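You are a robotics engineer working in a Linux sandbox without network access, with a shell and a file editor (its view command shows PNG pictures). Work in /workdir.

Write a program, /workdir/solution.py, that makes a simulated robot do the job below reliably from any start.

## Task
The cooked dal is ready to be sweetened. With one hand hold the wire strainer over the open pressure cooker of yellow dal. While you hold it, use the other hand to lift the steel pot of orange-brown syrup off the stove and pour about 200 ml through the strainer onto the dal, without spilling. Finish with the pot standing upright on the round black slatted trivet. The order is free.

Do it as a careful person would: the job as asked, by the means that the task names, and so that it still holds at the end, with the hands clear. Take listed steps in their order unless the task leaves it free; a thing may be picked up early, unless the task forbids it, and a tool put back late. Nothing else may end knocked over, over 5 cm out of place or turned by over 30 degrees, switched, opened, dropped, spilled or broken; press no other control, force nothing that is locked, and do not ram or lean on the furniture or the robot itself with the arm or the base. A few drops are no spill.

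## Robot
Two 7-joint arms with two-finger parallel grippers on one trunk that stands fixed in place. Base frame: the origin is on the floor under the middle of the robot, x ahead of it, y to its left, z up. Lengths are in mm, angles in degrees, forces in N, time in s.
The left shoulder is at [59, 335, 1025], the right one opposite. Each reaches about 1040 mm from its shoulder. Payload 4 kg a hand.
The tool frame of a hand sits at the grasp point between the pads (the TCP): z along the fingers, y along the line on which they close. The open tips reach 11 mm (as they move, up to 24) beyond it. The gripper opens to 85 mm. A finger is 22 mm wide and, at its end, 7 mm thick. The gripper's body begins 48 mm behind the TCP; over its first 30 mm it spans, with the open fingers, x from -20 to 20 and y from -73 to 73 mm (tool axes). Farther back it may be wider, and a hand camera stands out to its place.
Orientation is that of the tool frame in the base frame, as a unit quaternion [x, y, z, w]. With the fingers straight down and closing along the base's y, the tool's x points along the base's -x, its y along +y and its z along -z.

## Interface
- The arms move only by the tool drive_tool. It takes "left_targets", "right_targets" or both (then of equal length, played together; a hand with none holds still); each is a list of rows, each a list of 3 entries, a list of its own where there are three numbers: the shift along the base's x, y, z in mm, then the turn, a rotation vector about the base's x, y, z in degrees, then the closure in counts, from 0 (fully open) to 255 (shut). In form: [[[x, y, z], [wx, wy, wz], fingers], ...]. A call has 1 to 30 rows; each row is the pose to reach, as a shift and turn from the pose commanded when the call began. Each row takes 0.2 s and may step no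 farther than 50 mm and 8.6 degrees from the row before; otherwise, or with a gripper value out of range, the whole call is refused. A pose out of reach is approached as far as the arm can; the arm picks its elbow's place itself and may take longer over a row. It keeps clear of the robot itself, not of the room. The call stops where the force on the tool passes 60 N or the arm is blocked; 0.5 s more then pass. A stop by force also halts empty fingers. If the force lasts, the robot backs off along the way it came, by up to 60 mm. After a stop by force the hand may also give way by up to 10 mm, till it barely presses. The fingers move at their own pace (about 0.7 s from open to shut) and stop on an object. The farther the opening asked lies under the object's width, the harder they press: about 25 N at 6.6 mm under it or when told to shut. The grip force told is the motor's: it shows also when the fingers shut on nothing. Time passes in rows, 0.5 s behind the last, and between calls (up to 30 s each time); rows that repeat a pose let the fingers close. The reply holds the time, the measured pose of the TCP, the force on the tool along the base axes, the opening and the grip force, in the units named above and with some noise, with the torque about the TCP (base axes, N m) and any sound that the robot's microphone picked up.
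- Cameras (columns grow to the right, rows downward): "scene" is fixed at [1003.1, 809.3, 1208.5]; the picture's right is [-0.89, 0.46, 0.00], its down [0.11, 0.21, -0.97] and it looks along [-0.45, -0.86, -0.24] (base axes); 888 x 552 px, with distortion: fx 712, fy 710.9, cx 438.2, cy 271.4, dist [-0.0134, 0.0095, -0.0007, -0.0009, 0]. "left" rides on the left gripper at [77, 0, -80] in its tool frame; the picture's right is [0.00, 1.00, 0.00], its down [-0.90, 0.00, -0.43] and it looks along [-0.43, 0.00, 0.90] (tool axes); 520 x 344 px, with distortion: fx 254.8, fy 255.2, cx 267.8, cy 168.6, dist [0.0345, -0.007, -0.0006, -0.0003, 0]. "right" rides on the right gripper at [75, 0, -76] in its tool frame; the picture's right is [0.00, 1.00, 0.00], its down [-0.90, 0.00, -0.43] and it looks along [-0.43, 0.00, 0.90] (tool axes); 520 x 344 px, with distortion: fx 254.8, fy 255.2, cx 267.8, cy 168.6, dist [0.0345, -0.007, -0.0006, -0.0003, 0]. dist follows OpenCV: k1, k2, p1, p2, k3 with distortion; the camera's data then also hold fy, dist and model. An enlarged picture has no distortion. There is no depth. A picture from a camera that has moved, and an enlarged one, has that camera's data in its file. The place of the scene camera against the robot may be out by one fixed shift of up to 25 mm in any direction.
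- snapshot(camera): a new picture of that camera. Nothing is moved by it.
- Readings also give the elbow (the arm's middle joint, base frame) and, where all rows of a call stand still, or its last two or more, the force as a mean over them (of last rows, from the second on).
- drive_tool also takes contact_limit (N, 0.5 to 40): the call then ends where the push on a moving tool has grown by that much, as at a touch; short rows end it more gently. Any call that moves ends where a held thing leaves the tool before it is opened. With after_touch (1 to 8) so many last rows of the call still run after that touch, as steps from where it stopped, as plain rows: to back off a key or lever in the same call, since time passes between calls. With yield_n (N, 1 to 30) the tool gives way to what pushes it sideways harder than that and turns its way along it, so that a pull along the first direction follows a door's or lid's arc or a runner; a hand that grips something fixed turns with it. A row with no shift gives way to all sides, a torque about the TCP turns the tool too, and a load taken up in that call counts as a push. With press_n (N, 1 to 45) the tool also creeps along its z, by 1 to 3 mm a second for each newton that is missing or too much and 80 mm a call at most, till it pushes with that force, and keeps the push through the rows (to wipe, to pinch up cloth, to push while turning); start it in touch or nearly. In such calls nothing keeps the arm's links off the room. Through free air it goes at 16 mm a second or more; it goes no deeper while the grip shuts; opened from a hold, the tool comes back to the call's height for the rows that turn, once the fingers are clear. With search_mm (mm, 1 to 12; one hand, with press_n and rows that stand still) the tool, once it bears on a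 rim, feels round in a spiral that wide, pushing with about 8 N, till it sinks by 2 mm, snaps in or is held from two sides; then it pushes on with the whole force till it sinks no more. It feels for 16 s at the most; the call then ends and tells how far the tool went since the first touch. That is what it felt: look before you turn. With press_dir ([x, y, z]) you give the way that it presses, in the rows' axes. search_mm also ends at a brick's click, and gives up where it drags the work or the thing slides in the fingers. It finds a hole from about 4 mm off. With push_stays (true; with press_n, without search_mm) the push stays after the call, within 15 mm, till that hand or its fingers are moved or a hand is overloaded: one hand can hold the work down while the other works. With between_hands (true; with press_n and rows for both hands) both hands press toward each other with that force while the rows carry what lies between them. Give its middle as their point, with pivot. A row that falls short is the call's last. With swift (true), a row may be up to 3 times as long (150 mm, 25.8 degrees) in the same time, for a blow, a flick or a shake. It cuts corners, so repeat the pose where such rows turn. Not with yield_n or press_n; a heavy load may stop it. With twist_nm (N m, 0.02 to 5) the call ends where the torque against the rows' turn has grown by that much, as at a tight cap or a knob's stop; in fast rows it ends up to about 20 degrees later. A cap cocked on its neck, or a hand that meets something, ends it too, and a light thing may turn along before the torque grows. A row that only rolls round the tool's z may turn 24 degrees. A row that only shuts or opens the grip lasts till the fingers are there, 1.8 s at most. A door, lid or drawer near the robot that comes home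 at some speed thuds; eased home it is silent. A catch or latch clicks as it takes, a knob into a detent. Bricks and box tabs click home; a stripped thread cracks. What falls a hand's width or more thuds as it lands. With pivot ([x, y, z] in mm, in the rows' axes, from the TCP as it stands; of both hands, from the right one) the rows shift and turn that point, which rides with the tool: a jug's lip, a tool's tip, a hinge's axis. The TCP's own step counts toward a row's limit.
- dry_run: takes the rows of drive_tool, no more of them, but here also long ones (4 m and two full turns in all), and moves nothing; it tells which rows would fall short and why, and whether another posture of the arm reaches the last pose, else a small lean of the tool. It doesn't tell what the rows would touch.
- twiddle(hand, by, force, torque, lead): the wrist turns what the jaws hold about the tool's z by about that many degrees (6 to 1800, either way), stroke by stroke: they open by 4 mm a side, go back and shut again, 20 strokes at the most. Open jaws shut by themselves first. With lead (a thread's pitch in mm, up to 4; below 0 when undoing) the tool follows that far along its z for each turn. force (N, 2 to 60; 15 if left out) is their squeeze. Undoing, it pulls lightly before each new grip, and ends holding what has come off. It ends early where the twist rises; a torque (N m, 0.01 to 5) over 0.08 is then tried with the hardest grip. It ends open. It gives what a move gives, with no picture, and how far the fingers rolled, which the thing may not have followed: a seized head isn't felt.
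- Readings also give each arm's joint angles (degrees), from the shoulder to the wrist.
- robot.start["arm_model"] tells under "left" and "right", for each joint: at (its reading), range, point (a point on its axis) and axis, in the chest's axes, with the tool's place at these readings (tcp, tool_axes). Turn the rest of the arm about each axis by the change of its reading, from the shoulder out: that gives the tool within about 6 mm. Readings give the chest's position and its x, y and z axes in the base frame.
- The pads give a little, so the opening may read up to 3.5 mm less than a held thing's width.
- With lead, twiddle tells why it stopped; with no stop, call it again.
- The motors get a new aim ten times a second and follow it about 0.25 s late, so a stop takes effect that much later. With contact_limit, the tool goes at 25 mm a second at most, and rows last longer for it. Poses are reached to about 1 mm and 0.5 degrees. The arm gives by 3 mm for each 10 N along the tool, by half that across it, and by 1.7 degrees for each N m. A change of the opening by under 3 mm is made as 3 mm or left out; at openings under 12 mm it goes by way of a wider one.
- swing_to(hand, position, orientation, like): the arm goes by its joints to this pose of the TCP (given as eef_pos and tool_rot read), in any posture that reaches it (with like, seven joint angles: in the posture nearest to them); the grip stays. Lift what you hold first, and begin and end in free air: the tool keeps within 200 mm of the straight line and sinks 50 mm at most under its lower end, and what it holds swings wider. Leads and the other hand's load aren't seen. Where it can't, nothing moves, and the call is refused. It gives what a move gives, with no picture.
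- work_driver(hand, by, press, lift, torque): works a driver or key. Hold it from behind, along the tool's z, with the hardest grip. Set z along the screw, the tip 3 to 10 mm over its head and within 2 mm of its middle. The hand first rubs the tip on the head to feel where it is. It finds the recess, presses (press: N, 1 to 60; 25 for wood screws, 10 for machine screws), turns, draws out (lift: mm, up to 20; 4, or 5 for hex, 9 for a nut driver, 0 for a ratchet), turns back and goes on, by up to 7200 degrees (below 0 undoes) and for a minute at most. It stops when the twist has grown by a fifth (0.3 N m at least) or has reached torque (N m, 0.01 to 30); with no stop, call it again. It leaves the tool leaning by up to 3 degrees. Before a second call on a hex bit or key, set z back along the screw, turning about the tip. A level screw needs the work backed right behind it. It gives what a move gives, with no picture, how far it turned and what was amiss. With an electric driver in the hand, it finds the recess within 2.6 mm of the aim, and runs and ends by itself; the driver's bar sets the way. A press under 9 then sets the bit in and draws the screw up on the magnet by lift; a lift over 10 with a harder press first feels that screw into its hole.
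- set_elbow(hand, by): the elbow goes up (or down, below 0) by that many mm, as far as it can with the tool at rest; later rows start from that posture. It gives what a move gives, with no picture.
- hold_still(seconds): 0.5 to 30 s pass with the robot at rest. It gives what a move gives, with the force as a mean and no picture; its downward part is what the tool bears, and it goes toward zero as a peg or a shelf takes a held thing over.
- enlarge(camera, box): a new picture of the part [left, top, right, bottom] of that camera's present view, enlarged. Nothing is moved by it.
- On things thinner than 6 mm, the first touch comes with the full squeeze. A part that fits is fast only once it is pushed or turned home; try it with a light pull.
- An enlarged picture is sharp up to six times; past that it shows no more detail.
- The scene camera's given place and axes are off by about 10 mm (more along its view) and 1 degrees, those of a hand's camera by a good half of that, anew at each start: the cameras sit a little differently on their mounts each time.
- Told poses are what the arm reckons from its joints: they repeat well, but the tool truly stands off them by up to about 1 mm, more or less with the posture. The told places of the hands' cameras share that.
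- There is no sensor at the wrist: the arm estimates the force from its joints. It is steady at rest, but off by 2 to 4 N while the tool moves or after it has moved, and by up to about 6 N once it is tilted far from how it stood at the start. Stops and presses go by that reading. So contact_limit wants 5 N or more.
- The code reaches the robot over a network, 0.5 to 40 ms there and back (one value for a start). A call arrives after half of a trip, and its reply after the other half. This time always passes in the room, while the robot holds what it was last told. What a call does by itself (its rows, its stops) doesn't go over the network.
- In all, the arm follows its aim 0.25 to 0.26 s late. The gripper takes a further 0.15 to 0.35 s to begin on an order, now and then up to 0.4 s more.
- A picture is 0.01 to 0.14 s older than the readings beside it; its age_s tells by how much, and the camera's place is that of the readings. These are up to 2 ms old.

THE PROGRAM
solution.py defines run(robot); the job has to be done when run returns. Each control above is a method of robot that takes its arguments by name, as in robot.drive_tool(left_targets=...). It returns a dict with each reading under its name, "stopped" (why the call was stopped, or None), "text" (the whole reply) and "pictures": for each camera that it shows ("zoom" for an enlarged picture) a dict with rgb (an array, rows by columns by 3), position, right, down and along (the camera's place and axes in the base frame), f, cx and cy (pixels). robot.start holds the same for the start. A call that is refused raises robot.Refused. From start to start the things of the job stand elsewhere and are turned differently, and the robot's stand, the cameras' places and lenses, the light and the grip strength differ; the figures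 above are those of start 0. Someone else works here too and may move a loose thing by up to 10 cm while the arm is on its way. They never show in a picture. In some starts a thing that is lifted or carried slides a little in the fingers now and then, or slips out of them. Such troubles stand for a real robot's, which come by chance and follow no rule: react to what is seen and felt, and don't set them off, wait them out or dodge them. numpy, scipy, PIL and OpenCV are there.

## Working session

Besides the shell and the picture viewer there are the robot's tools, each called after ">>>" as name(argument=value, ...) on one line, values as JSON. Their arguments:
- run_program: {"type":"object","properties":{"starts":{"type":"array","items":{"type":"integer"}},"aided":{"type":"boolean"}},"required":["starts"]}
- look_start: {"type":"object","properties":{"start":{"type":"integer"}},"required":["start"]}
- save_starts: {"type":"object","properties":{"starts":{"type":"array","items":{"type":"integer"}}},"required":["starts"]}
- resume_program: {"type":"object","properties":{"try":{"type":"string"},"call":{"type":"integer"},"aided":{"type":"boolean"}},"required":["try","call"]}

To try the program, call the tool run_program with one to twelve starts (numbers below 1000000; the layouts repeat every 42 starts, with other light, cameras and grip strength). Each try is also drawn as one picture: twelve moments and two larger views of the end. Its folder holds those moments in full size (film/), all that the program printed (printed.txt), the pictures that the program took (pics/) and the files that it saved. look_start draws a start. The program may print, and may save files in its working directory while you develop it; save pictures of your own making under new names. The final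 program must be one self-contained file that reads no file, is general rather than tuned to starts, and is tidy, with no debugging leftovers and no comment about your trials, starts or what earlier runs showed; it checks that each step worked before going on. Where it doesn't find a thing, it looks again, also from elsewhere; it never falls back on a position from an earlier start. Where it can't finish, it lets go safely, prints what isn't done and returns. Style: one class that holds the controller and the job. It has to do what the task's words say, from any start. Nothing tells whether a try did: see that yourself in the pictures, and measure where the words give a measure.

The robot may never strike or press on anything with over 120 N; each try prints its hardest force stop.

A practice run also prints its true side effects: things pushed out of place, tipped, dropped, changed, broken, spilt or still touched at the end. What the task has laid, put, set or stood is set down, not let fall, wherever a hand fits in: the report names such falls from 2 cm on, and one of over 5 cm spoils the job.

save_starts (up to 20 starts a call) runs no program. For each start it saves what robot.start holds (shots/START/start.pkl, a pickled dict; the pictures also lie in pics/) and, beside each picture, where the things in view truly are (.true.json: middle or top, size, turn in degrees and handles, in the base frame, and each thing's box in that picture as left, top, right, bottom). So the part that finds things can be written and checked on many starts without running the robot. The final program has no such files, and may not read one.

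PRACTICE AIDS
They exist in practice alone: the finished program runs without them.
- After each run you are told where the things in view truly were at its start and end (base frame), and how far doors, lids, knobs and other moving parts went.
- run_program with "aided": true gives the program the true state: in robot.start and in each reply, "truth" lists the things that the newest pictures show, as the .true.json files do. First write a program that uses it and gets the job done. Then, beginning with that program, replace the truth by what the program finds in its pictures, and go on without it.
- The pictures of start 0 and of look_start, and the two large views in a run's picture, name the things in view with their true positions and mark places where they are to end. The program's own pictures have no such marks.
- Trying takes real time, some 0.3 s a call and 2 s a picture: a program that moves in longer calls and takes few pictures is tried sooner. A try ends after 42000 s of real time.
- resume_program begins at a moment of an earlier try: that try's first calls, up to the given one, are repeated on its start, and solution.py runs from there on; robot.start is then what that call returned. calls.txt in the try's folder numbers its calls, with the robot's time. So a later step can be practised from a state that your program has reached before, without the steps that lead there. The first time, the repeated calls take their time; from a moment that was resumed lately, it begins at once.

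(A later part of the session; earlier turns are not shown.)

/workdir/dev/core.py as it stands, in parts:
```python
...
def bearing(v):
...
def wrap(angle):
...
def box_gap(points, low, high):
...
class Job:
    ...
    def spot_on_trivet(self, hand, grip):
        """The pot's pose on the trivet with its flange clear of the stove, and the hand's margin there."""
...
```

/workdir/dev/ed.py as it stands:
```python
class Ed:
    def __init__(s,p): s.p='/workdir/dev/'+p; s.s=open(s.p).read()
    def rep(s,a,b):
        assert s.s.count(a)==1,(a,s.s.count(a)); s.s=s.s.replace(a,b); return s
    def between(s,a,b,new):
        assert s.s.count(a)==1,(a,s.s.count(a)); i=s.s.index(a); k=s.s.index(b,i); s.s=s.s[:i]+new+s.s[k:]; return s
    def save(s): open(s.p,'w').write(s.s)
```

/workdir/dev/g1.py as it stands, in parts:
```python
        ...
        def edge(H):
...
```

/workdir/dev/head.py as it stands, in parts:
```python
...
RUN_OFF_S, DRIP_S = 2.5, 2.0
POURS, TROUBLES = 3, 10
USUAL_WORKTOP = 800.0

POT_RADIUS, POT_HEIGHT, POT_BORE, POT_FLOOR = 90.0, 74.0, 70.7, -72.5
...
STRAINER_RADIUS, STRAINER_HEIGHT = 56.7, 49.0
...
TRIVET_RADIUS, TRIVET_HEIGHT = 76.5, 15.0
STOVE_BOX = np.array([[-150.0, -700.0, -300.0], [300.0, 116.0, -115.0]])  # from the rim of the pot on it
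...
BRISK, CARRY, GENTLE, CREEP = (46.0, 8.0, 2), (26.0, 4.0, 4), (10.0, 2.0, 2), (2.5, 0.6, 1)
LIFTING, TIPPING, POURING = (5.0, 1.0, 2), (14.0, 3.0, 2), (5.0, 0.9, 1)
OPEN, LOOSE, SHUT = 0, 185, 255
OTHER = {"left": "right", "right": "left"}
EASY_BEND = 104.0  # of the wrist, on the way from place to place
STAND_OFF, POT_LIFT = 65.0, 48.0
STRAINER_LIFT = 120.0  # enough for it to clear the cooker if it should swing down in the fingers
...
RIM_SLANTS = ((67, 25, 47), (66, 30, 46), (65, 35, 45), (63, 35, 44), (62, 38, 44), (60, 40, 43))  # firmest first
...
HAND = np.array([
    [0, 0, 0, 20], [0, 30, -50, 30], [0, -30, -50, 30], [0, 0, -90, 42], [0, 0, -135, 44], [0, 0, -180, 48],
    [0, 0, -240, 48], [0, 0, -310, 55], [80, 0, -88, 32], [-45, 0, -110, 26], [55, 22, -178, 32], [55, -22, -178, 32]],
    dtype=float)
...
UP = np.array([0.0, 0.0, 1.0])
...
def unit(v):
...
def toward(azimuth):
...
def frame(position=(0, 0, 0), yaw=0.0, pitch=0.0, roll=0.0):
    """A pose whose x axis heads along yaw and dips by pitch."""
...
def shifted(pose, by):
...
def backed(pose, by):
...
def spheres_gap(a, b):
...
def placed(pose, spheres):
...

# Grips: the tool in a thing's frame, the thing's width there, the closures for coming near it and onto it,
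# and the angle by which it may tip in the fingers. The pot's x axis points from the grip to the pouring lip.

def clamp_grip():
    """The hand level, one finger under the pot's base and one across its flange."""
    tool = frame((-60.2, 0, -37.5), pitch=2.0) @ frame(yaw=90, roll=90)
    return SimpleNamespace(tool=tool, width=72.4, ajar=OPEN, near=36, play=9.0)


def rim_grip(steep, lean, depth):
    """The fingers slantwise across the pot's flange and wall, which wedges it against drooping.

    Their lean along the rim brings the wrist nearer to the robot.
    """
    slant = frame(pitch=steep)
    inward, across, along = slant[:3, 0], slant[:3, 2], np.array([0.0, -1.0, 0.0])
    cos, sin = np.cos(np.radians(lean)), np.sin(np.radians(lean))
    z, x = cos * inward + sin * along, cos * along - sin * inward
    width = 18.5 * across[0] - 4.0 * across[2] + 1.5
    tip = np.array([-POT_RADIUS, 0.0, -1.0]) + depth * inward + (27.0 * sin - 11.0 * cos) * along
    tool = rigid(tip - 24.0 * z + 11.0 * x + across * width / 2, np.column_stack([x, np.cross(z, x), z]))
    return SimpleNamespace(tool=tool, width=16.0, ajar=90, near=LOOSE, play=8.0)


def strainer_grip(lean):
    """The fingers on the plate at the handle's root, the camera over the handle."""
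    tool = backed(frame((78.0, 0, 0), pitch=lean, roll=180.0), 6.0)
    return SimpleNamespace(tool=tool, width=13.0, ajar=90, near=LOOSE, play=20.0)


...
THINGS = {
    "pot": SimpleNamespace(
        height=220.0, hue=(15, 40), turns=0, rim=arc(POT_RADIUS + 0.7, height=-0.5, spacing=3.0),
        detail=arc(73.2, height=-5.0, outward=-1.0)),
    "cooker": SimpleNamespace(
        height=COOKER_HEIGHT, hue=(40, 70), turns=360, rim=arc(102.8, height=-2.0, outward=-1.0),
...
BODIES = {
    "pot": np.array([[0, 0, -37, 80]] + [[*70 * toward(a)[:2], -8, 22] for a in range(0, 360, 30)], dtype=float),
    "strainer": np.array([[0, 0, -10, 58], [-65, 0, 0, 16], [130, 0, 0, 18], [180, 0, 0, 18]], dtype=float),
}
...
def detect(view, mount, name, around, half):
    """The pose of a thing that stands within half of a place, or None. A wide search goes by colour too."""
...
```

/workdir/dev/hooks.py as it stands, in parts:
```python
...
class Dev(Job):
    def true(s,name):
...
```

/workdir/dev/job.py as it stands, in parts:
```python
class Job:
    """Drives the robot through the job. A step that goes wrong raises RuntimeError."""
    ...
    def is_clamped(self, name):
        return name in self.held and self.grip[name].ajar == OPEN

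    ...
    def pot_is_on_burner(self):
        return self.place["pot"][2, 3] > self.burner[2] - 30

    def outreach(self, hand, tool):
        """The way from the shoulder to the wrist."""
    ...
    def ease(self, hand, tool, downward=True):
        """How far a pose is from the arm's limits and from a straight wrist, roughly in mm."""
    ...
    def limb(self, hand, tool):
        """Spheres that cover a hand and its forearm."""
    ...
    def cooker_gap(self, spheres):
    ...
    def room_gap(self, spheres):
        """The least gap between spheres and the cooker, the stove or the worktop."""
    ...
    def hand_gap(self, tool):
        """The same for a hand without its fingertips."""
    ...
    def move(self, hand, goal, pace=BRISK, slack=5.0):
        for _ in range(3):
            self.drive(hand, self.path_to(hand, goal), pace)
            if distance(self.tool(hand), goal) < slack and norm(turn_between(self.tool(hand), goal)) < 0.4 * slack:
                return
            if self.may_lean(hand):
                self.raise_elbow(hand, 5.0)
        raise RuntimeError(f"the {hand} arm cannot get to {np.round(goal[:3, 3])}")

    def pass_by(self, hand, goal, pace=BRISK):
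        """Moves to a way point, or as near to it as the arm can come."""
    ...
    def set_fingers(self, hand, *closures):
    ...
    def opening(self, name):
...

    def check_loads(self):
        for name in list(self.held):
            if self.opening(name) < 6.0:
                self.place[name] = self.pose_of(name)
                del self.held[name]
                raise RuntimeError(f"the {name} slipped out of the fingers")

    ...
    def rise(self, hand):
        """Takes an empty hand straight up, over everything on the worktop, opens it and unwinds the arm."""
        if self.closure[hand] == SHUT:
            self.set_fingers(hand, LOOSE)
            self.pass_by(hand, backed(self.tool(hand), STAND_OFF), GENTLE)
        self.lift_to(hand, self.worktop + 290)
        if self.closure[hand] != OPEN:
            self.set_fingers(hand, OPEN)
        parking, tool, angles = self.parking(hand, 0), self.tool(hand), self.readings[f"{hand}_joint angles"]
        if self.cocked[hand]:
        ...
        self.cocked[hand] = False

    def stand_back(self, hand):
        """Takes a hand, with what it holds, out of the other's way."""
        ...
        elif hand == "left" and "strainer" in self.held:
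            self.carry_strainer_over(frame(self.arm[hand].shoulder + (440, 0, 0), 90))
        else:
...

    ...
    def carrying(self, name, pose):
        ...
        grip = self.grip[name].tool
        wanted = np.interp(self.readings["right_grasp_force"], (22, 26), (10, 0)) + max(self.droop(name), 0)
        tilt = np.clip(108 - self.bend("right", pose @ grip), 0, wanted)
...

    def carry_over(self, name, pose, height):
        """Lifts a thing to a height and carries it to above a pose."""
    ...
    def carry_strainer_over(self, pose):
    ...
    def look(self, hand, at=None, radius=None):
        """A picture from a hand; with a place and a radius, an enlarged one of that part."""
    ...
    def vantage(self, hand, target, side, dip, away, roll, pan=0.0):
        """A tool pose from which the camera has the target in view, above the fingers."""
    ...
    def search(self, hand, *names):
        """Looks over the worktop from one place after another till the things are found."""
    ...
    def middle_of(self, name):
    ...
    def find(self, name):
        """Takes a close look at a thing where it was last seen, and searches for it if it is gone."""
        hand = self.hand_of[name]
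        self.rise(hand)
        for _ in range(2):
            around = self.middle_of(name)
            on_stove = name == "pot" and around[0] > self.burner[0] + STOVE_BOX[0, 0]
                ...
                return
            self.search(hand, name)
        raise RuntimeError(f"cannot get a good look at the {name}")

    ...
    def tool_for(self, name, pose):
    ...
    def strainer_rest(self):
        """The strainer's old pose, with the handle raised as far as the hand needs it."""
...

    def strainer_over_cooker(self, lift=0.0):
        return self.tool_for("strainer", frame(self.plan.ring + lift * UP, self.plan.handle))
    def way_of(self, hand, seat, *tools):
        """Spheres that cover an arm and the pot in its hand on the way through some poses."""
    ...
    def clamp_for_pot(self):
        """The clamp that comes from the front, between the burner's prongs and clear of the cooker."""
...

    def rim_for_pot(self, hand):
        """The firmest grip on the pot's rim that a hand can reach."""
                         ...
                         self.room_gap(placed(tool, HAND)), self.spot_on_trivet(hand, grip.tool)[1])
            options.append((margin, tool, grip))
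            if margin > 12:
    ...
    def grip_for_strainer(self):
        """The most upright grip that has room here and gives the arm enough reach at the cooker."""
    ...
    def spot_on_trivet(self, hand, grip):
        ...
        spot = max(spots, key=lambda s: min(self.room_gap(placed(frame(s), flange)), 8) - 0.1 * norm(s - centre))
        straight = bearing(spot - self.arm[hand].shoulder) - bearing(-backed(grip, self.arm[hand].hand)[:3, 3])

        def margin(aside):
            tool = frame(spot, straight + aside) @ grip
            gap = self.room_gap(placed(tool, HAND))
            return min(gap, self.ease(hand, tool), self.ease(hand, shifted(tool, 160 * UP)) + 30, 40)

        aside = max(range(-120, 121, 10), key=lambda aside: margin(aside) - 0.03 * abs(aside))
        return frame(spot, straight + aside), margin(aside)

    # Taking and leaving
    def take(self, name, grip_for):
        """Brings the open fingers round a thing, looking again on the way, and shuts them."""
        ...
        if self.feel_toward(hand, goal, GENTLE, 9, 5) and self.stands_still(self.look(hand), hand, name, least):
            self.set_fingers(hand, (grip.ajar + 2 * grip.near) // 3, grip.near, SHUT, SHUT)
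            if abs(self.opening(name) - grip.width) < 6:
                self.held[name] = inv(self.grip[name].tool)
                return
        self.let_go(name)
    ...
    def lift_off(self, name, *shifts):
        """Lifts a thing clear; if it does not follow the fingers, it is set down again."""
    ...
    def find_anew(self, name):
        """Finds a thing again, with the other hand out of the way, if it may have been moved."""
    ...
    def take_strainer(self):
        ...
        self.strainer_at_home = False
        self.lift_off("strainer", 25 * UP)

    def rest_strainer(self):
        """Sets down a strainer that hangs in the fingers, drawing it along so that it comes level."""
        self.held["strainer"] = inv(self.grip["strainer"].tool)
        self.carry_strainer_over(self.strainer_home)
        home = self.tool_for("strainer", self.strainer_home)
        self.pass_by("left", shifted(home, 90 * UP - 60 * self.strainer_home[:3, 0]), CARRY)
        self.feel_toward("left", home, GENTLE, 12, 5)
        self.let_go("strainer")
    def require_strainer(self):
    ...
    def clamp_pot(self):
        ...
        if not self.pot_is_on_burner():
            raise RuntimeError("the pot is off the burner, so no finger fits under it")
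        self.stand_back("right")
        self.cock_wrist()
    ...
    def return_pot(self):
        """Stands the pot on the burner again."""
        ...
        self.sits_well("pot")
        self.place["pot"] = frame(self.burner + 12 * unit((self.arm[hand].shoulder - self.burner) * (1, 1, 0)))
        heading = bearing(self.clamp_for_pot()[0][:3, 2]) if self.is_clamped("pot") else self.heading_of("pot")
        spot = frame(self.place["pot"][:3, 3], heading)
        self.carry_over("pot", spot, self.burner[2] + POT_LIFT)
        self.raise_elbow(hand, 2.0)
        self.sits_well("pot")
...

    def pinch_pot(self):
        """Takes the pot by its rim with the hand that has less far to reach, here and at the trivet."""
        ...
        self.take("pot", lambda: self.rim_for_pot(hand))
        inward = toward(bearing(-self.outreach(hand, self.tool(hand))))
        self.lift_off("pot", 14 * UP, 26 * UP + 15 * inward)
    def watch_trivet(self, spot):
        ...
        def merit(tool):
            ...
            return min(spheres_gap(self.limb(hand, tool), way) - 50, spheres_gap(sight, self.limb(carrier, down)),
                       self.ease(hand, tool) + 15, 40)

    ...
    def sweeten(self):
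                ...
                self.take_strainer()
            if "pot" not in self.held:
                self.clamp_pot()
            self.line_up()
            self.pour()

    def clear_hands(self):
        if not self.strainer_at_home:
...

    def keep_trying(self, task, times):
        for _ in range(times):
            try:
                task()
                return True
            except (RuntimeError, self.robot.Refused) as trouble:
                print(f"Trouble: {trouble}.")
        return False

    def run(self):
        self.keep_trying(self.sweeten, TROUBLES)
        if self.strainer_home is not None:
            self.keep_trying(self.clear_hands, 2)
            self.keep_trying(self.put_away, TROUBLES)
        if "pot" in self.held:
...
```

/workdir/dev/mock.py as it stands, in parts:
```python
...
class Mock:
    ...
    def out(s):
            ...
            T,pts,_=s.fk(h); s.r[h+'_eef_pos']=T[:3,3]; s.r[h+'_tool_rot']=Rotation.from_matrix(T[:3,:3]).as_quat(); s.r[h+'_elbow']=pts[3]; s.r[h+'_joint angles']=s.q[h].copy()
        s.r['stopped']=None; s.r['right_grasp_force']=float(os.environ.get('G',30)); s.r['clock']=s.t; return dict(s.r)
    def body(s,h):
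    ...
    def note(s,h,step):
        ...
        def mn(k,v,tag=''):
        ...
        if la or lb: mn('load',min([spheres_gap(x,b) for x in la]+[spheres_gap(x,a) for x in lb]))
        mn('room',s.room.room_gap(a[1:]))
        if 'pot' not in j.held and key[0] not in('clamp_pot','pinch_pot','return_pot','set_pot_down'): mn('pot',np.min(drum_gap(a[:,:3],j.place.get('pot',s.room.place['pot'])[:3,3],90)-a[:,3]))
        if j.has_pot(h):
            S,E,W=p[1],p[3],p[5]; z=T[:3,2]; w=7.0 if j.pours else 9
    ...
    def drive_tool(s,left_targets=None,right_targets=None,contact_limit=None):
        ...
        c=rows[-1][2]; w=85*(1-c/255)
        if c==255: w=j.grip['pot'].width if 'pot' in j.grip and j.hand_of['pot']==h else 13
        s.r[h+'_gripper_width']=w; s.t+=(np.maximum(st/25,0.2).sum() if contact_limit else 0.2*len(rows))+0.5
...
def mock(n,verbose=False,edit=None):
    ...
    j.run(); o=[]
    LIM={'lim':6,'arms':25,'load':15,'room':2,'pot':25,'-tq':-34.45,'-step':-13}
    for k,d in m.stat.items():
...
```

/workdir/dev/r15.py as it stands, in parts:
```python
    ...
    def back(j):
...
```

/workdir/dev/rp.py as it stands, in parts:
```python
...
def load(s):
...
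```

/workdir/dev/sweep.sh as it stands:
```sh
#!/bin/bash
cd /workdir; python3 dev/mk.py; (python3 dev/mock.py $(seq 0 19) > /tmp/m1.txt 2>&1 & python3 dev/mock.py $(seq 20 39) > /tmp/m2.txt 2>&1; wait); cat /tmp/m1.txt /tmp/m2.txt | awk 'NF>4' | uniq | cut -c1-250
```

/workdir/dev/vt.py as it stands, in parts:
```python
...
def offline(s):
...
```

```bash
cd /workdir; ls runs | tail -8; for d in runs/029*; do head -c 300 $d/printed.txt | head -1; done; cat > /tmp/a.py <<'E'
exec(open('/workdir/dev/vt.py').read())
import json,glob
names={}
for s in range(42):
    T=sum([json.load(open(f))['things'] for f in glob.glob(f'/workdir/shots/{s}/pics/*.true.json')],[])
    j=offline(s); b=j.burner
    for t in T: names.setdefault(t['name'],{})[s]=np.array(t['centre'])-b
    p=j.place
    print(s,b[:2].round(),'str',(p['strainer'][:2,3]-b[:2]).round(),round(bearing(p['strainer'][:3,0])),'ck',(p['cooker'][:2,3]-b[:2]).round(),round(bearing(p['cooker'][:3,0])),'tr',(p['trivet'][:2,3]-b[:2]).round())
for n,v in names.items():
    a=np.array(list(v.values())); print(n,len(a),a.min(0).round(),a.max(0).round())
E
python3 /tmp/a.py
```

```text
028_start658
028_start769
028_start874
028_start990
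030_start101
030_start324
030_start34
030_start658
0 [919.  50.] str [-407.  280.] -95 ck [-326. -284.] 97 tr [-224.  138.]
1 [919.   0.] str [-403.  259.] 96 ck [-319. -150.] -90 tr [-248.  285.]
2 [869.   0.] str [-409.  140.] -90 ck [-319. -150.] -90 tr [-233.  253.]
3 [819. -50.] str [-399.  326.] 4 ck [-354. -338.] -92 tr [-231.  137.]
4 [869. -50.] str [-370.  344.] 3 ck [-319. -150.] -90 tr [-236.  114.]
5 [869. -50.] str [-409.  140.] -90 ck [-319. -150.] -90 tr [-227.  301.]
6 [869.  50.] str [-358.  120.] 13 ck [-319. -150.] -90 tr [-366.  314.]
7 [869.  50.] str [-409.  140.] -90 ck [-307. -235.] -82 tr [-234.   95.]
8 [919. -50.] str [-440.  236.] 86 ck [-289. -267.] -122 tr [-245.  340.]
9 [869.   0.] str [-409.  140.] -90 ck [-319. -150.] -90 tr [-358.  342.]
10 [819.  50.] str [-355.  140.] -1 ck [-277. -255.] 96 tr [-322.  327.]
11 [869.   0.] str [-442.  157.] 80 ck [-262. -145.] -84 tr [-234.  271.]
12 [819.  50.] str [-420.   74.] 85 ck [-260. -297.] -104 tr [-228.  132.]
13 [919.   0.] str [-394.  184.] -90 ck [-377. -247.] -93 tr [-232.  322.]
14 [819.  50.] str [-409.  140.] -90 ck [-319. -150.] -90 tr [-227.  271.]
15 [819.  50.] str [-409.  140.] -90 ck [-319. -150.] -90 tr [-239.  139.]
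16 [919.   0.] str [-412.  280.] 96 ck [-344. -130.] -101 tr [-249.  150.]
17 [869.   0.] str [-406.  163.] 90 ck [-327. -222.] 97 tr [-233.  297.]
18 [869.   0.] str [-409.  140.] -90 ck [-283. -251.] -76 tr [-237.  264.]
19 [869. -50.] str [-409.  140.] -90 ck [-319. -150.] -90 tr [-237.  238.]
20 [869. -50.] str [-442.  239.] 86 ck [-301. -338.] -122 tr [-334.  -12.]
21 [869.  50.] str [-379.  334.] 16 ck [-319. -150.] -90 tr [-354.  122.]
22 [869.   0.] str [-408.  106.] 0 ck [-319. -150.] -90 tr [-249.  277.]
23 [869.   0.] str [-409.  140.] -90 ck [-319. -150.] -90 tr [-252.  305.]
24 [819.  50.] str [-409.  140.] -90 ck [-319. -150.] -90 tr [-242.  112.]
25 [869.   0.] str [-409.  140.] -90 ck [-319. -150.] -90 tr [-227.  361.]
26 [869.   0.] str [-409.  140.] -90 ck [-319. -150.] -90 tr [-319.  332.]
27 [919.  50.] str [-409.  140.] -90 ck [-319. -150.] -90 tr [-228.  132.]
28 [919.   0.] str [-409.  140.] -90 ck [-319. -150.] -90 tr [-243.  214.]
29 [869. -50.] str [-418.  116.] 86 ck [-319. -150.] -90 tr [-240.   95.]
30 [869.   0.] str [-409.  140.] -90 ck [-394. -247.] -89 tr [-237.  291.]
31 [869.  50.] str [-244.  155.] -89 ck [-294. -240.] -85 tr [-343.  354.]
32 [819.   0.] str [-409.  140.] -90 ck [-300. -281.] -122 tr [-226.  197.]
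33 [869. -50.] str [-307.  153.] 169 ck [-267. -150.] -91 tr [-309.  355.]
34 [869.   0.] str [-344.  -21.] 135 ck [-313. -313.] -86 tr [-234.  302.]
35 [869.  50.] str [-337.  110.] 9 ck [-324. -246.] -101 tr [-292.  345.]
36 [869. -50.] str [-404.  291.] 88 ck [-340. -245.] -64 tr [-245.  233.]
37 [819. -50.] str [-418.  110.] 88 ck [-319. -150.] -90 tr [-239.  311.]
38 [919.  50.] str [-409.  140.] -90 ck [-319. -150.] -90 tr [-234.  129.]
39 [919.  50.] str [-409.  140.] -90 ck [-316. -292.] -89 tr [-238.  331.]
40 [819.   0.] str [-409.  140.] -90 ck [-319. -150.] -90 tr [-246.  181.]
41 [869.  50.] str [-409.  140.] -90 ck [-319. -150.] -90 tr [-399.  347.]
wire strainer 42 [-438.   20. -195.] [-243.  350. -195.]
steel pot 42 [  0.   0. -37.] [  0.   0. -37.]
pressure cooker 42 [-393. -402. -161.] [-255. -158. -161.]
trivet 42 [-399.  -12. -211.] [-224.  361. -211.]
left burner knob 19 [-149.  -60. -164.] [-149.  -60. -164.]
rear burner knob 18 [-149. -225. -164.] [-149. -225. -164.]
right burner knob 2 [-149. -390. -164.] [-149. -390. -164.]
burner head 1 [   0.    0. -101.] [   0.    0. -101.]
pan support 1 [  2.  -3. -95.] [  2.  -3. -95.]head: cannot open 'runs/029*/printed.txt' for reading: No such file or directory
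```

```bash
cd /workdir; for d in runs/030*; do head -c 300 $d/printed.txt | head -1; done; ls runs/028_start990/ runs/028_start990/film | head -40
```

```text
33:74.3/0.0 44:72.5/19.0 54:72.5/18.2 64:72.5/31.3 74:72.5/31.6 255:72.5/31.7 64:72.5/31.7 54:72.5/19.1 44:72.5/19.3
33:74.0/0.1 44:72.0/17.3 54:72.0/16.9 64:72.0/24.8 74:72.0/24.4 255:72.0/24.5 64:72.0/24.3 54:72.0/24.1 44:72.0/24.6
33:74.5/0.0 44:71.8/3.1 54:71.8/18.7 64:71.8/18.6 74:71.8/18.8 255:71.8/18.5 64:71.8/18.3 54:71.8/18.1 44:71.8/18.2
33:74.3/0.1 44:72.0/16.6 54:72.0/16.8 64:72.0/34.2 74:72.0/34.4 255:72.0/34.7 64:72.0/34.2 54:72.0/20.9 44:72.0/20.7
runs/028_start990/:
calls.txt
film
film.png
pics
printed.txt
solution.py

runs/028_start990/film:
00_0s.png
01_20s.png
02_37s.png
03_56s.png
04_74s.png
05_100s.png
06_132s.png
07_158s.png
08_188s.png
09_227s.png
10_270s.png
11_305s.png
```

View /workdir/start0/pics/000_scene.png

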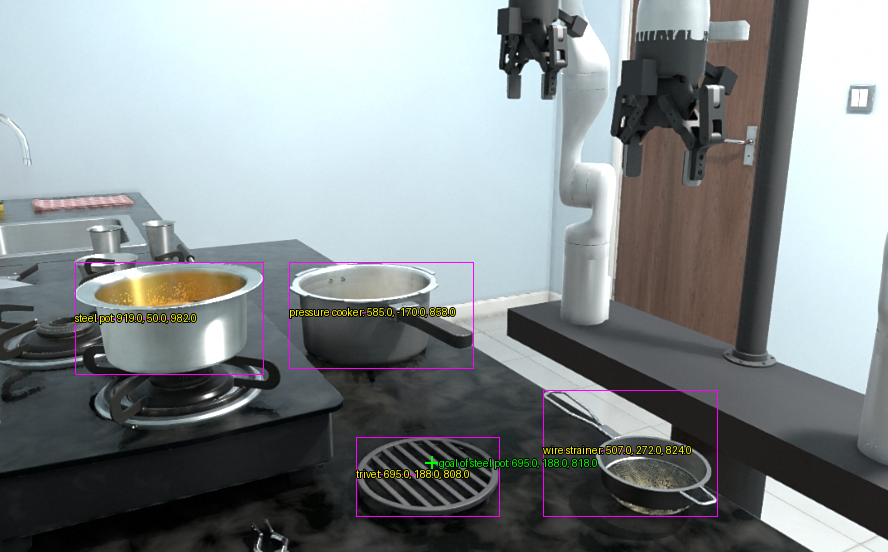

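```bash
cd /workdir/dev; cat > /tmp/e11.py <<'E'
import sys; sys.path.insert(0,'/workdir/dev')
from ed import Ed
h=Ed('head.py')
h.rep('''POURS, TROUBLES = 3, 10
USUAL_WORKTOP = 800.0
''','''POURS, TROUBLES, SAME_TROUBLES = 3, 10, 3
USUAL_WORKTOP = 800.0
WORKTOP_DEPTH = 475.0  # from its front edge to the burner
''')
h.rep('OPEN, LOOSE, SHUT = 0, 185, 255\n','OPEN, LOOSE, SHUT = 0, 185, 255\nCLAMPED = 62  # presses the pot with full force, yet cannot squeeze it out of the fingers\n')
h.rep('STAND_OFF, POT_LIFT = 65.0, 48.0','STAND_OFF, POT_LIFT, LOW_LIFT = 65.0, 48.0, 45.0')
h.rep('''the closures for coming near it and onto it,
# and the angle by which it may tip in the fingers. The pot's x axis points from the grip to the pouring lip.''',
'''the closures for coming near it, onto it and
# for holding it, and the angle by which it may tip in the fingers. The pot's x axis points from the grip to the lip.''')
h.rep('ajar=OPEN, near=36, play','ajar=OPEN, near=36, tight=CLAMPED, play')
h.rep('near=LOOSE, play=8.0','near=LOOSE, tight=SHUT, play=8.0').rep('near=LOOSE, play=20.0','near=LOOSE, tight=SHUT, play=20.0')
h.save()
j=Ed('job.py')
j.rep('return name in self.held and self.grip[name].ajar == OPEN','return name in self.held and self.grip[name].tight == CLAMPED')
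j.rep('return self.place["pot"][2, 3] > self.burner[2] - 30','return norm(self.place["pot"][:3, 3] - self.burner) < 40')
j.rep('''raise RuntimeError(f"the {hand} arm cannot get to {np.round(goal[:3, 3])}")''','''raise RuntimeError(f"the {hand} arm cannot get to its goal")''')
j.rep('''    def check_loads(self):
        for name in list(self.held):
            if self.opening(name) < 6.0:''','''    def squeeze(self, name):
        return self.readings[f"{self.hand_of[name]}_grasp_force"]

    def check_loads(self):
        for name in list(self.held):
            if self.opening(name) < 6.0 or (self.opening(name) < self.grip[name].width - 6 and self.squeeze(name) < 5):''')
j.rep('''        if self.closure[hand] == SHUT:
            self.set_fingers(hand, LOOSE)
''','''        if self.closure[hand] in (CLAMPED, SHUT):
            self.set_fingers(hand, LOOSE if self.closure[hand] == SHUT else OPEN)
''')
j.rep('''self.carry_strainer_over(frame(self.arm[hand].shoulder + (440, 0, 0), 90))''',
      '''self.carry_strainer_over(frame((self.burner[0] - WORKTOP_DEPTH + 140, self.arm[hand].shoulder[1], 0), 90))''')
j.rep('np.interp(self.readings["right_grasp_force"], (22, 26), (10, 0))','np.interp(self.grip[name].force, (22, 26), (10, 0))')
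j.between('''        hand = self.hand_of[name]
        self.rise(hand)
        for _ in range(2):
            around = self.middle_of(name)''','''        raise RuntimeError(f"cannot get a good look''','''        hand, around = self.hand_of[name], self.middle_of(name)
        off_stove = name == "pot" and around[0] < self.burner[0] + STOVE_BOX[0, 0]
        around[2] = self.worktop + (POT_HEIGHT if off_stove else THINGS[name].height)
        self.rise(hand)
        for _ in range(2):
            self.pass_by(hand, self.vantage(hand, around, 0, 55 if around[2] > self.worktop + 150 else 80, 370, 0))
            pose = detect(self.look(hand), self.mount[hand], name, around, 200)
            if pose is not None:
                self.place[name] = pose
                return
            self.search(hand, name)
            around = self.middle_of(name)
''')
j.rep('''    def strainer_over_cooker(self''','''    def way_to_clearing(self, pose):
        """The shift from a lying strainer's pose to a low one with room all round, in from the worktop's edge."""
        def room(shift):
            there = shifted(pose, shift)
            body, tool = placed(there, BODIES["strainer"]), self.tool_for("strainer", there)
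            to_edge = there[0, 3] - self.burner[0] + WORKTOP_DEPTH - STRAINER_RADIUS
            to_trivet = norm((there - self.place["trivet"])[:2, 3]) - TRIVET_RADIUS
            margin = min(self.room_gap(body), self.hand_gap(tool), self.ease("left", tool))
            return min(to_edge, to_trivet, self.cooker_gap(body), 4 * margin, 75) - 0.05 * norm(shift)

        return np.array(max(product(range(0, 121, 20), range(-60, 151, 30), [LOW_LIFT]), key=room))

    def strainer_over_cooker(self''')
j.between('''    def rim_for_pot(self, hand):''','''            options.append((margin, tool, grip))''','''    def facing(self, hand, centre, grip, aside=0.0):
        """The pot's pose at a place, turned so that the hand on it points away from the shoulder, or aside."""
        straight = bearing(centre - self.arm[hand].shoulder) - bearing(-backed(grip, self.arm[hand].hand)[:3, 3])
        return frame(centre, straight + aside)

    def rim_for_pot(self, hand, spot_for):
        """The firmest grip on the pot's rim that a hand can reach, here and at the spot where it is to go."""
        options = []
        for aside, slant in product((0, 25, -25, 50, -50, 75), RIM_SLANTS):
            grip = rim_grip(*slant)
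            tool = self.facing(hand, self.place["pot"][:3, 3], grip.tool, aside) @ grip.tool
            margin = min(self.ease(hand, tool), self.ease(hand, backed(tool, STAND_OFF)),
                         self.room_gap(placed(tool, HAND)), spot_for(hand, grip.tool)[1])
''')
j.rep('''        straight = bearing(spot - self.arm[hand].shoulder) - bearing(-backed(grip, self.arm[hand].hand)[:3, 3])

        def margin(aside):
            tool = frame(spot, straight + aside) @ grip''','''
        def margin(aside):
            tool = self.facing(hand, spot, grip, aside) @ grip''')
j.rep('''        return frame(spot, straight + aside), margin(aside)
''','''        return self.facing(hand, spot, grip, aside), margin(aside)

    def spot_on_burner(self, hand, grip):
        """The same on the burner, a little toward the arm."""
        spot = self.facing(hand, self.burner + 12 * unit((self.arm[hand].shoulder - self.burner) * (1, 1, 0)), grip)
        return spot, self.ease(hand, shifted(spot @ grip, POT_LIFT * UP))
''')
j.rep('''grip.near, SHUT, SHUT)
            if abs(self.opening(name) - grip.width) < 6:
                self.held[name] = inv(self.grip[name].tool)
''','''grip.near, grip.tight, grip.tight)
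            if abs(self.opening(name) - grip.width) < 6:
                self.held[name], self.grip[name].force = inv(self.grip[name].tool), self.squeeze(name)
''')
j.rep('''        self.lift_off("strainer", 25 * UP)
''','''        self.lift_off("strainer", 25 * UP)
        way = self.way_to_clearing(self.place["strainer"])
        self.pass_by("left", shifted(self.tool("left"), way - 25 * UP), CARRY)
''')
j.rep('''            raise RuntimeError("the pot is off the burner, so no finger fits under it")
''','''            self.pinch_pot("right", self.spot_on_burner)
            self.return_pot()
            raise RuntimeError("the pot stood off the burner, where no finger fits under it")
''')
j.rep('''        self.carry_strainer_over(self.strainer_home)
        self.require_strainer()
        self.pass_by("left", self.tool_for("strainer", shifted(self.strainer_rest(), 40 * UP)), CARRY)
''','''        way = self.way_to_clearing(self.strainer_rest())
        self.carry_strainer_over(shifted(self.strainer_home, way))
        self.require_strainer()
        for shift in (way, 35 * UP):
            self.pass_by("left", self.tool_for("strainer", shifted(self.strainer_rest(), shift)), CARRY)
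''')
j.between('''        self.place["pot"] = frame(self.burner + 12''','''        self.carry_over("pot", spot, self.burner[2] + POT_LIFT)
        self.raise_elbow''','''        spot = self.place["pot"] = self.spot_on_burner(hand, self.grip["pot"].tool)[0]
        if self.is_clamped("pot"):
            spot = frame(spot[:3, 3], bearing(self.clamp_for_pot()[0][:3, 2]))
''')
j.between('''    def pinch_pot(self):''','''        inward = toward(''','''    def pinch_pot(self, hand, spot_for):
        self.hand_of["pot"] = hand
        self.stand_back(OTHER[hand])
        self.rise(hand)
        self.take("pot", lambda: self.rim_for_pot(hand, spot_for))
''')
j.rep('''        if "pot" not in self.held:
            self.pinch_pot()
''','''        if "pot" not in self.held:
            self.find_anew("pot")
            ends = np.array([self.place[name][:2, 3] for name in ("pot", "trivet")])
            nearer = min(self.arm, key=lambda hand: norm(ends - self.arm[hand].shoulder[:2], axis=1).max())
            self.pinch_pot(nearer, self.spot_on_trivet)
''')
j.rep('''                       self.ease(hand, tool) + 15, 40)''','''                       self.ease(hand, tool) + 15, self.outreach(hand, tool)[0] - 120, 40)''')
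j.between('''    def keep_trying(self, task, times):''','''    def run(self):''','''    def keep_trying(self, task, times):
        """Takes a task up again after a trouble, unless the same one keeps coming back."""
        troubles = []
        while len(troubles) < times:
            try:
                task()
                return
            except (RuntimeError, self.robot.Refused) as trouble:
                print(f"Trouble: {trouble}.")
                troubles.append(str(trouble))
            if troubles[-SAME_TROUBLES:].count(troubles[-1]) == SAME_TROUBLES:
                return

''')
j.save()
m=Ed('mock.py')
m.rep("if c==255: w=","if c in(62,255): w=").rep("s.r['stopped']=None;","s.r['stopped']=None; s.r['left_grasp_force']=30.;").save()
E
python3 /tmp/e11.py && sed -i 's/seq 0 19/seq 0 20/; s/seq 20 39/seq 21 41/' sweep.sh && cd .. && python3 dev/mk.py; cat > /tmp/w.py <<'E'
exec(open('/workdir/dev/mock.py').read().split("if __name__")[0])
import builtins
_w=Job.watch_trivet
def w(self,spot):
    carrier, centre = self.hand_of["pot"], self.place["trivet"][:3, 3]
    hand, down = OTHER[carrier], self.tool_for("pot", spot)
    way = self.way_of(carrier, self.held["pot"], self.tool(carrier), shifted(down, 170 * UP), down)
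    sense = np.sign(self.arm[carrier].shoulder[1]); outward = bearing(centre - self.arm[hand].shoulder)
    builtins.print('down',down[:3,3],'wrist',backed(down,self.arm[carrier].hand)[:3,3], 'outward',outward)
    for (dip, away), side in product(((44, 480), (35, 600), (28, 700)), (70, 85, 55, 100,115)):
        tool=self.vantage(hand, centre, sense * side - outward, dip, away, 0)
        eye = (tool @ self.mount[hand])[:3, 3]
        sight = np.array([[*(centre + t * (eye - centre)), 30] for t in np.linspace(0.2, 1, 9)])
        builtins.print(dip,side,tool[:3,3].round(),np.array([spheres_gap(self.limb(hand, tool), way) - 50, spheres_gap(sight, self.limb(carrier, down)),self.ease(hand, tool) + 15]),self.outreach(hand,tool).round())
    _w(self,spot)
Job.watch_trivet=w
for n in sys.argv[1:]: mock(int(n))
E
python3 /tmp/w.py 41; cat runs/028_start41/printed.txt | head -20
```

```text
down [396.1 402.9 872.4] wrist [ 299.6  543.7 1130.6] outward 60.936744065910965
44 70 [ 395.  136. 1041.] [47.8 36.8 64.8] [259. 219. 183.]
44 85 [ 441.   87. 1043.] [ 54.7  51.4 132.3] [354. 150. 166.]
44 55 [ 306.  196. 1040.] [43.5 13.2 41.7] [ 83. 328. 189.]
44 100 [ 522.   91. 1043.] [ -6.6  63.7 140.9] [506. 157. 166.]
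44 115 [ 591.  112. 1043.] [-80.2  72.6  44.8] [635. 196. 166.]
35 70 [ 454.   24. 1058.] [ 82.6  65.9 133.1] [370.  76. 160.]
35 85 [ 430.  -42. 1060.] [148.2  73.2  96.2] [341.   1. 139.]
35 55 [ 202.  203. 1055.] [ 93.4   0.2 130.8] [-77. 368. 175.]
35 100 [ 545.  -38. 1060.] [53.1 87.7 92.8] [532.   9. 139.]
35 115 [ 620.   -6. 1060.] [-16.4  94.1  52. ] [661.  57. 142.]
28 70 [ 418. -226. 1055.] [281.5 107.7  71.4] [ 322. -195.   84.]
28 85 [ 420. -157. 1052.] [234.6  93.9  91.8] [ 330. -124.   94.]
28 55 [ -53.    1. 1056.] [385.1  51.8  63.9] [-355.  143.   80.]
28 100 [ 565. -151. 1052.] [121.9 109.6  53.1] [ 554. -114.   94.]
28 115 [ 629. -100. 1050.] [ 40.9 110.1  32.7] [661. -51. 100.]
41 216 l h60/60 survey/r:limJ6=2.2
Trouble: the strainer was not between the fingers.
Trouble: row 1 steps farther than a row can; nothing moved.
Trouble: the right arm cannot get to [ -67.  -28. 1064.].
Trouble: the right arm cannot get to [ -67.  -28. 1064.].
Trouble: it found no way there; nothing moved.
Trouble: the right arm cannot get to [ -67.  -28. 1064.].
Trouble: the right arm cannot get to [ -67.  -28. 1064.].
Trouble: the right arm cannot get to [ -67.  -28. 1064.].
Trouble: the right arm cannot get to [ -67.  -28. 1064.].
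Trouble: the right arm cannot get to [ -67.  -28. 1064.].
Trouble: the right arm cannot get to [ -67.  -28. 1064.].
Poured about 213 ml.
Not done: standing the pot on the trivet.
```

```bash
cd /workdir; grep -n "drive_tool\|swing" runs/028_start41/calls.txt | tail -75 | head -12 | cut -c1-200; cat > /tmp/w2.py <<'E'
exec(open('/workdir/dev/vt.py').read())
for n in range(42):
    j=offline(n); ends = np.array([j.place[name][:2, 3] for name in ("pot", "trivet")])
    hand = min(j.arm, key=lambda hand: norm(ends - j.arm[hand].shoulder[:2], axis=1).max())
    tool,g=j.rim_for_pot(hand,j.spot_on_trivet); spot,m=j.spot_on_trivet(hand,g.tool); c=spot[:3,3]
    a=wrap(bearing(spot[:3,0])-bearing(j.facing(hand,c,g.tool)[:3,0]))
    def margin(aside):
        t=j.facing(hand,c,g.tool,aside)@g.tool
        return min(j.room_gap(placed(t,HAND)),j.ease(hand,t),j.ease(hand,shifted(t,160*UP))+30,40)
    if abs(a)>1: print(n,hand,c.round(),'aside',round(a),'margin',round(m),'mirror',round(margin(-a)))
E
python3 /tmp/w2.py
```

```text
112:112 209.0 s drive_tool
113:113 210.3 s drive_tool
114:114 212.9 s drive_tool
116:116 215.7 s drive_tool
118:118 220.8 s drive_tool
121:121 225.3 s drive_tool
122:122 227.8 s drive_tool
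123:123 230.1 s drive_tool
124:124 232.4 s drive_tool
125:125 234.5 s drive_tool
126:126 238.0 s drive_tool
127:127 246.9 s swing_to
0 left [678. 198. 889.] aside -20 margin 40 mirror 8
1 left [671. 285. 889.] aside -20 margin 40 mirror 14
3 right [572.  87. 889.] aside -20 margin 40 mirror 1
4 right [621.  64. 889.] aside -40 margin 40 mirror 8
6 left [503. 364. 889.] aside -40 margin 40 mirror 40
7 left [619. 145. 889.] aside -20 margin 40 mirror -8
10 left [497. 377. 889.] aside -40 margin 40 mirror 40
12 left [574. 192. 889.] aside -30 margin 40 mirror 18
13 left [687. 322. 889.] aside -20 margin 40 mirror 10
14 left [592. 321. 889.] aside -30 margin 40 mirror 18
15 left [573. 193. 889.] aside -30 margin 40 mirror 18
16 right [670. 150. 889.] aside -50 margin 40 mirror 8
17 left [636. 297. 889.] aside -30 margin 40 mirror 17
19 right [632. 188. 889.] aside -10 margin 40 mirror 24
20 right [535. -62. 889.] aside -30 margin 40 mirror 17
21 left [515. 172. 889.] aside -30 margin 40 mirror 22
23 left [617. 305. 889.] aside -30 margin 40 mirror 17
24 left [570. 166. 889.] aside -30 margin 40 mirror 10
25 left [642. 361. 889.] aside -20 margin 40 mirror -8
26 left [550. 332. 889.] aside -30 margin 40 mirror 21
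27 left [674. 192. 889.] aside -20 margin 40 mirror -5
28 left [676. 214. 889.] aside -20 margin 40 mirror 10
29 right [621.  45. 889.] aside -60 margin 40 mirror 5
31 left [526. 404. 889.] aside -40 margin 40 mirror 40
32 right [593. 197. 889.] aside -10 margin 40 mirror 15
35 left [577. 395. 889.] aside -30 margin 40 mirror 18
36 right [624. 183. 889.] aside -10 margin 40 mirror 20
37 right [580. 261. 889.] aside -10 margin 40 mirror 29
38 left [669. 179. 889.] aside -20 margin 40 mirror -5
39 left [681. 381. 889.] aside -20 margin 40 mirror -5
40 left [573. 181. 889.] aside -30 margin 40 mirror 18
41 left [470. 397. 889.] aside -50 margin 40 mirror 40
```

```bash
cd /workdir/dev; python3 - <<'E'
from ed import Ed
j=Ed('job.py')
j.rep('''        aside = max(range(-120, 121, 10), key=lambda aside: margin(aside) - 0.03 * abs(aside))
''','''        inward = np.sign(self.arm[hand].shoulder[1])  # a wrist on that side would hide the trivet
        aside = max(range(-120, 121, 10), key=lambda aside: margin(aside) - 0.03 * abs(aside) - 0.02 * inward * aside)
''').save()
m=Ed('mock.py')
m.rep("        mn('room',s.room.room_gap(a[1:]))\n","        mn('room',s.room.room_gap(a[1:]))\n        if h=='left' and 'strainer' in j.held and key[0] in('take_strainer','return_strainer'): mn('sgap',min(s.room.cooker_gap(la[0]),np.min(box_gap(la[0][:,:3],*(s.room.burner+STOVE_BOX))-la[0][:,3])))\n").rep("LIM={'lim':6,","LIM={'sgap':5,'lim':6,").save()
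E
cd ..; time dev/sweep.sh; cat > /tmp/w3.py <<'E'
exec(open('/workdir/dev/vt.py').read())
o=[]
for n in range(42):
    j=offline(n); t,g=j.grip_for_strainer(); j.held['strainer']=inv(g.tool); t0=time.time(); w=j.way_to_clearing(j.place['strainer']); o.append(f"{n}:{w[:2].astype(int).tolist()}>{round(j.place['strainer'][0,3]+w[0]-j.burner[0]+475)}")
print(*o,time.time()-t0)
E
python3 /tmp/w3.py
```

```text
0 223 l h60/100 return_strainer/l:sgap=-34.9
1 205 l h70/100 return_strainer/l:sgap=-34.9
2 215 r h70/80 take_strainer/l:sgap=0.1 return_strainer/l:sgap=-34.7
3 210 r h40/90 return_strainer/l:sgap=-35.0
4 200 r h60/90 return_strainer/l:sgap=-34.6
5 217 r h70/90 take_strainer/l:sgap=0.1 return_strainer/l:sgap=-34.5
6 198 l h60/60 survey/l:limJ7=4.0 return_strainer/l:sgap=-35.0
7 219 l h70/100 return_strainer/l:sgap=-34.9
8 202 r h50/110 return_strainer/l:sgap=-35.0
9 216 r h70/80 take_strainer/l:sgap=0.1 return_strainer/l:sgap=-34.7 set_pot_down/l:limJ6=3.4 -/l:limJ6=4.9
10 206 l h60/100 return_strainer/l:sgap=-34.9
11 201 r h70/110 return_strainer/l:sgap=-34.9
12 208 l h50/100 return_strainer/l:sgap=-35.0
13 221 l h60/90 return_strainer/l:sgap=-34.7
14 218 l h80/80 take_strainer/l:sgap=0.1 return_strainer/l:sgap=-35.0
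15 219 l h70/70 take_strainer/l:sgap=0.1 return_strainer/l:sgap=-35.0
16 201 r h70/80 return_strainer/l:sgap=-34.7
17 201 r h60/100 return_strainer/l:sgap=-34.6
18 218 r h50/100 return_strainer/l:sgap=-35.0
19 216 r h70/90 take_strainer/l:sgap=0.1 return_strainer/l:sgap=-34.5
20 205 r h50/100 return_strainer/l:sgap=-35.0
21 200 l h60/60 return_strainer/l:sgap=-35.0
22 200 r h70/80 return_strainer/l:sgap=-34.7
23 215 r h70/80 take_strainer/l:sgap=0.1 return_strainer/l:sgap=-34.7
24 219 l h80/80 take_strainer/l:sgap=0.1 return_strainer/l:sgap=-35.0
25 219 l h70/80 take_strainer/l:sgap=0.1 return_strainer/l:sgap=-34.7
26 216 r h70/80 take_strainer/l:sgap=0.1 return_strainer/l:sgap=-34.7 set_pot_down/l:limJ6=5.9 -/l:limJ6=5.7
27 216 l h80/80 take_strainer/l:sgap=0.1 return_strainer/l:sgap=-34.7
28 221 l h70/110 take_strainer/l:sgap=0.1 pour/r:load=13.1 return_strainer/l:sgap=-34.4
29 204 r h60/100 return_strainer/l:sgap=-34.9
30 217 r h60/80 return_strainer/l:sgap=-34.6
31 218 l h60/100 return_strainer/l:sgap=-34.8
32 219 r h50/100 return_strainer/l:sgap=-34.8
33 238 r h60/100 return_strainer/l:sgap=-35.0
34 209 r h50/100 return_strainer/l:sgap=-35.0
35 205 l h60/90 return_strainer/l:sgap=-34.6
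36 204 r h50/100 return_strainer/l:sgap=-35.0
37 201 r h70/80 return_strainer/l:sgap=-34.6
38 214 l h80/80 take_strainer/l:sgap=0.1 return_strainer/l:sgap=-34.7
39 226 l h60/100 return_strainer/l:sgap=-35.0
40 217 r h60/60 take_strainer/l:sgap=0.1 return_strainer/l:sgap=-35.0
41 216 l h60/60 survey/r:limJ6=2.2 take_strainer/l:sgap=0.1 return_strainer/l:sgap=-34.9
0:[80, 0]>148 1:[60, 150]>132 2:[40, 120]>106 3:[60, 0]>136 4:[40, 0]>145 5:[60, 120]>126 6:[20, 30]>137 7:[80, 90]>146 8:[100, -30]>135 9:[40, 90]>106 10:[20, 30]>140 11:[100, 0]>133 12:[80, -60]>135 13:[60, 0]>141 14:[40, 120]>106 15:[80, 150]>146 16:[80, 0]>143 17:[60, 60]>129 18:[60, 30]>126 19:[40, 120]>106 20:[100, 0]>133 21:[40, 0]>136 22:[60, 60]>127 23:[40, 120]>106 24:[80, 150]>146 25:[60, 150]>126 26:[40, 90]>106 27:[80, 150]>146 28:[60, 150]>126 29:[80, 120]>137 30:[80, 30]>146 31:[0, 30]>231 32:[60, -30]>126 33:[0, -30]>168 34:[40, 90]>171 35:[0, 30]>138 36:[60, 60]>131 37:[80, 60]>137 38:[80, 150]>146 39:[80, 0]>146 40:[60, 150]>126 41:[120, 120]>186 0.020648717880249023
real	1m10.392s
user	2m19.081s
sys	0m0.424s
```

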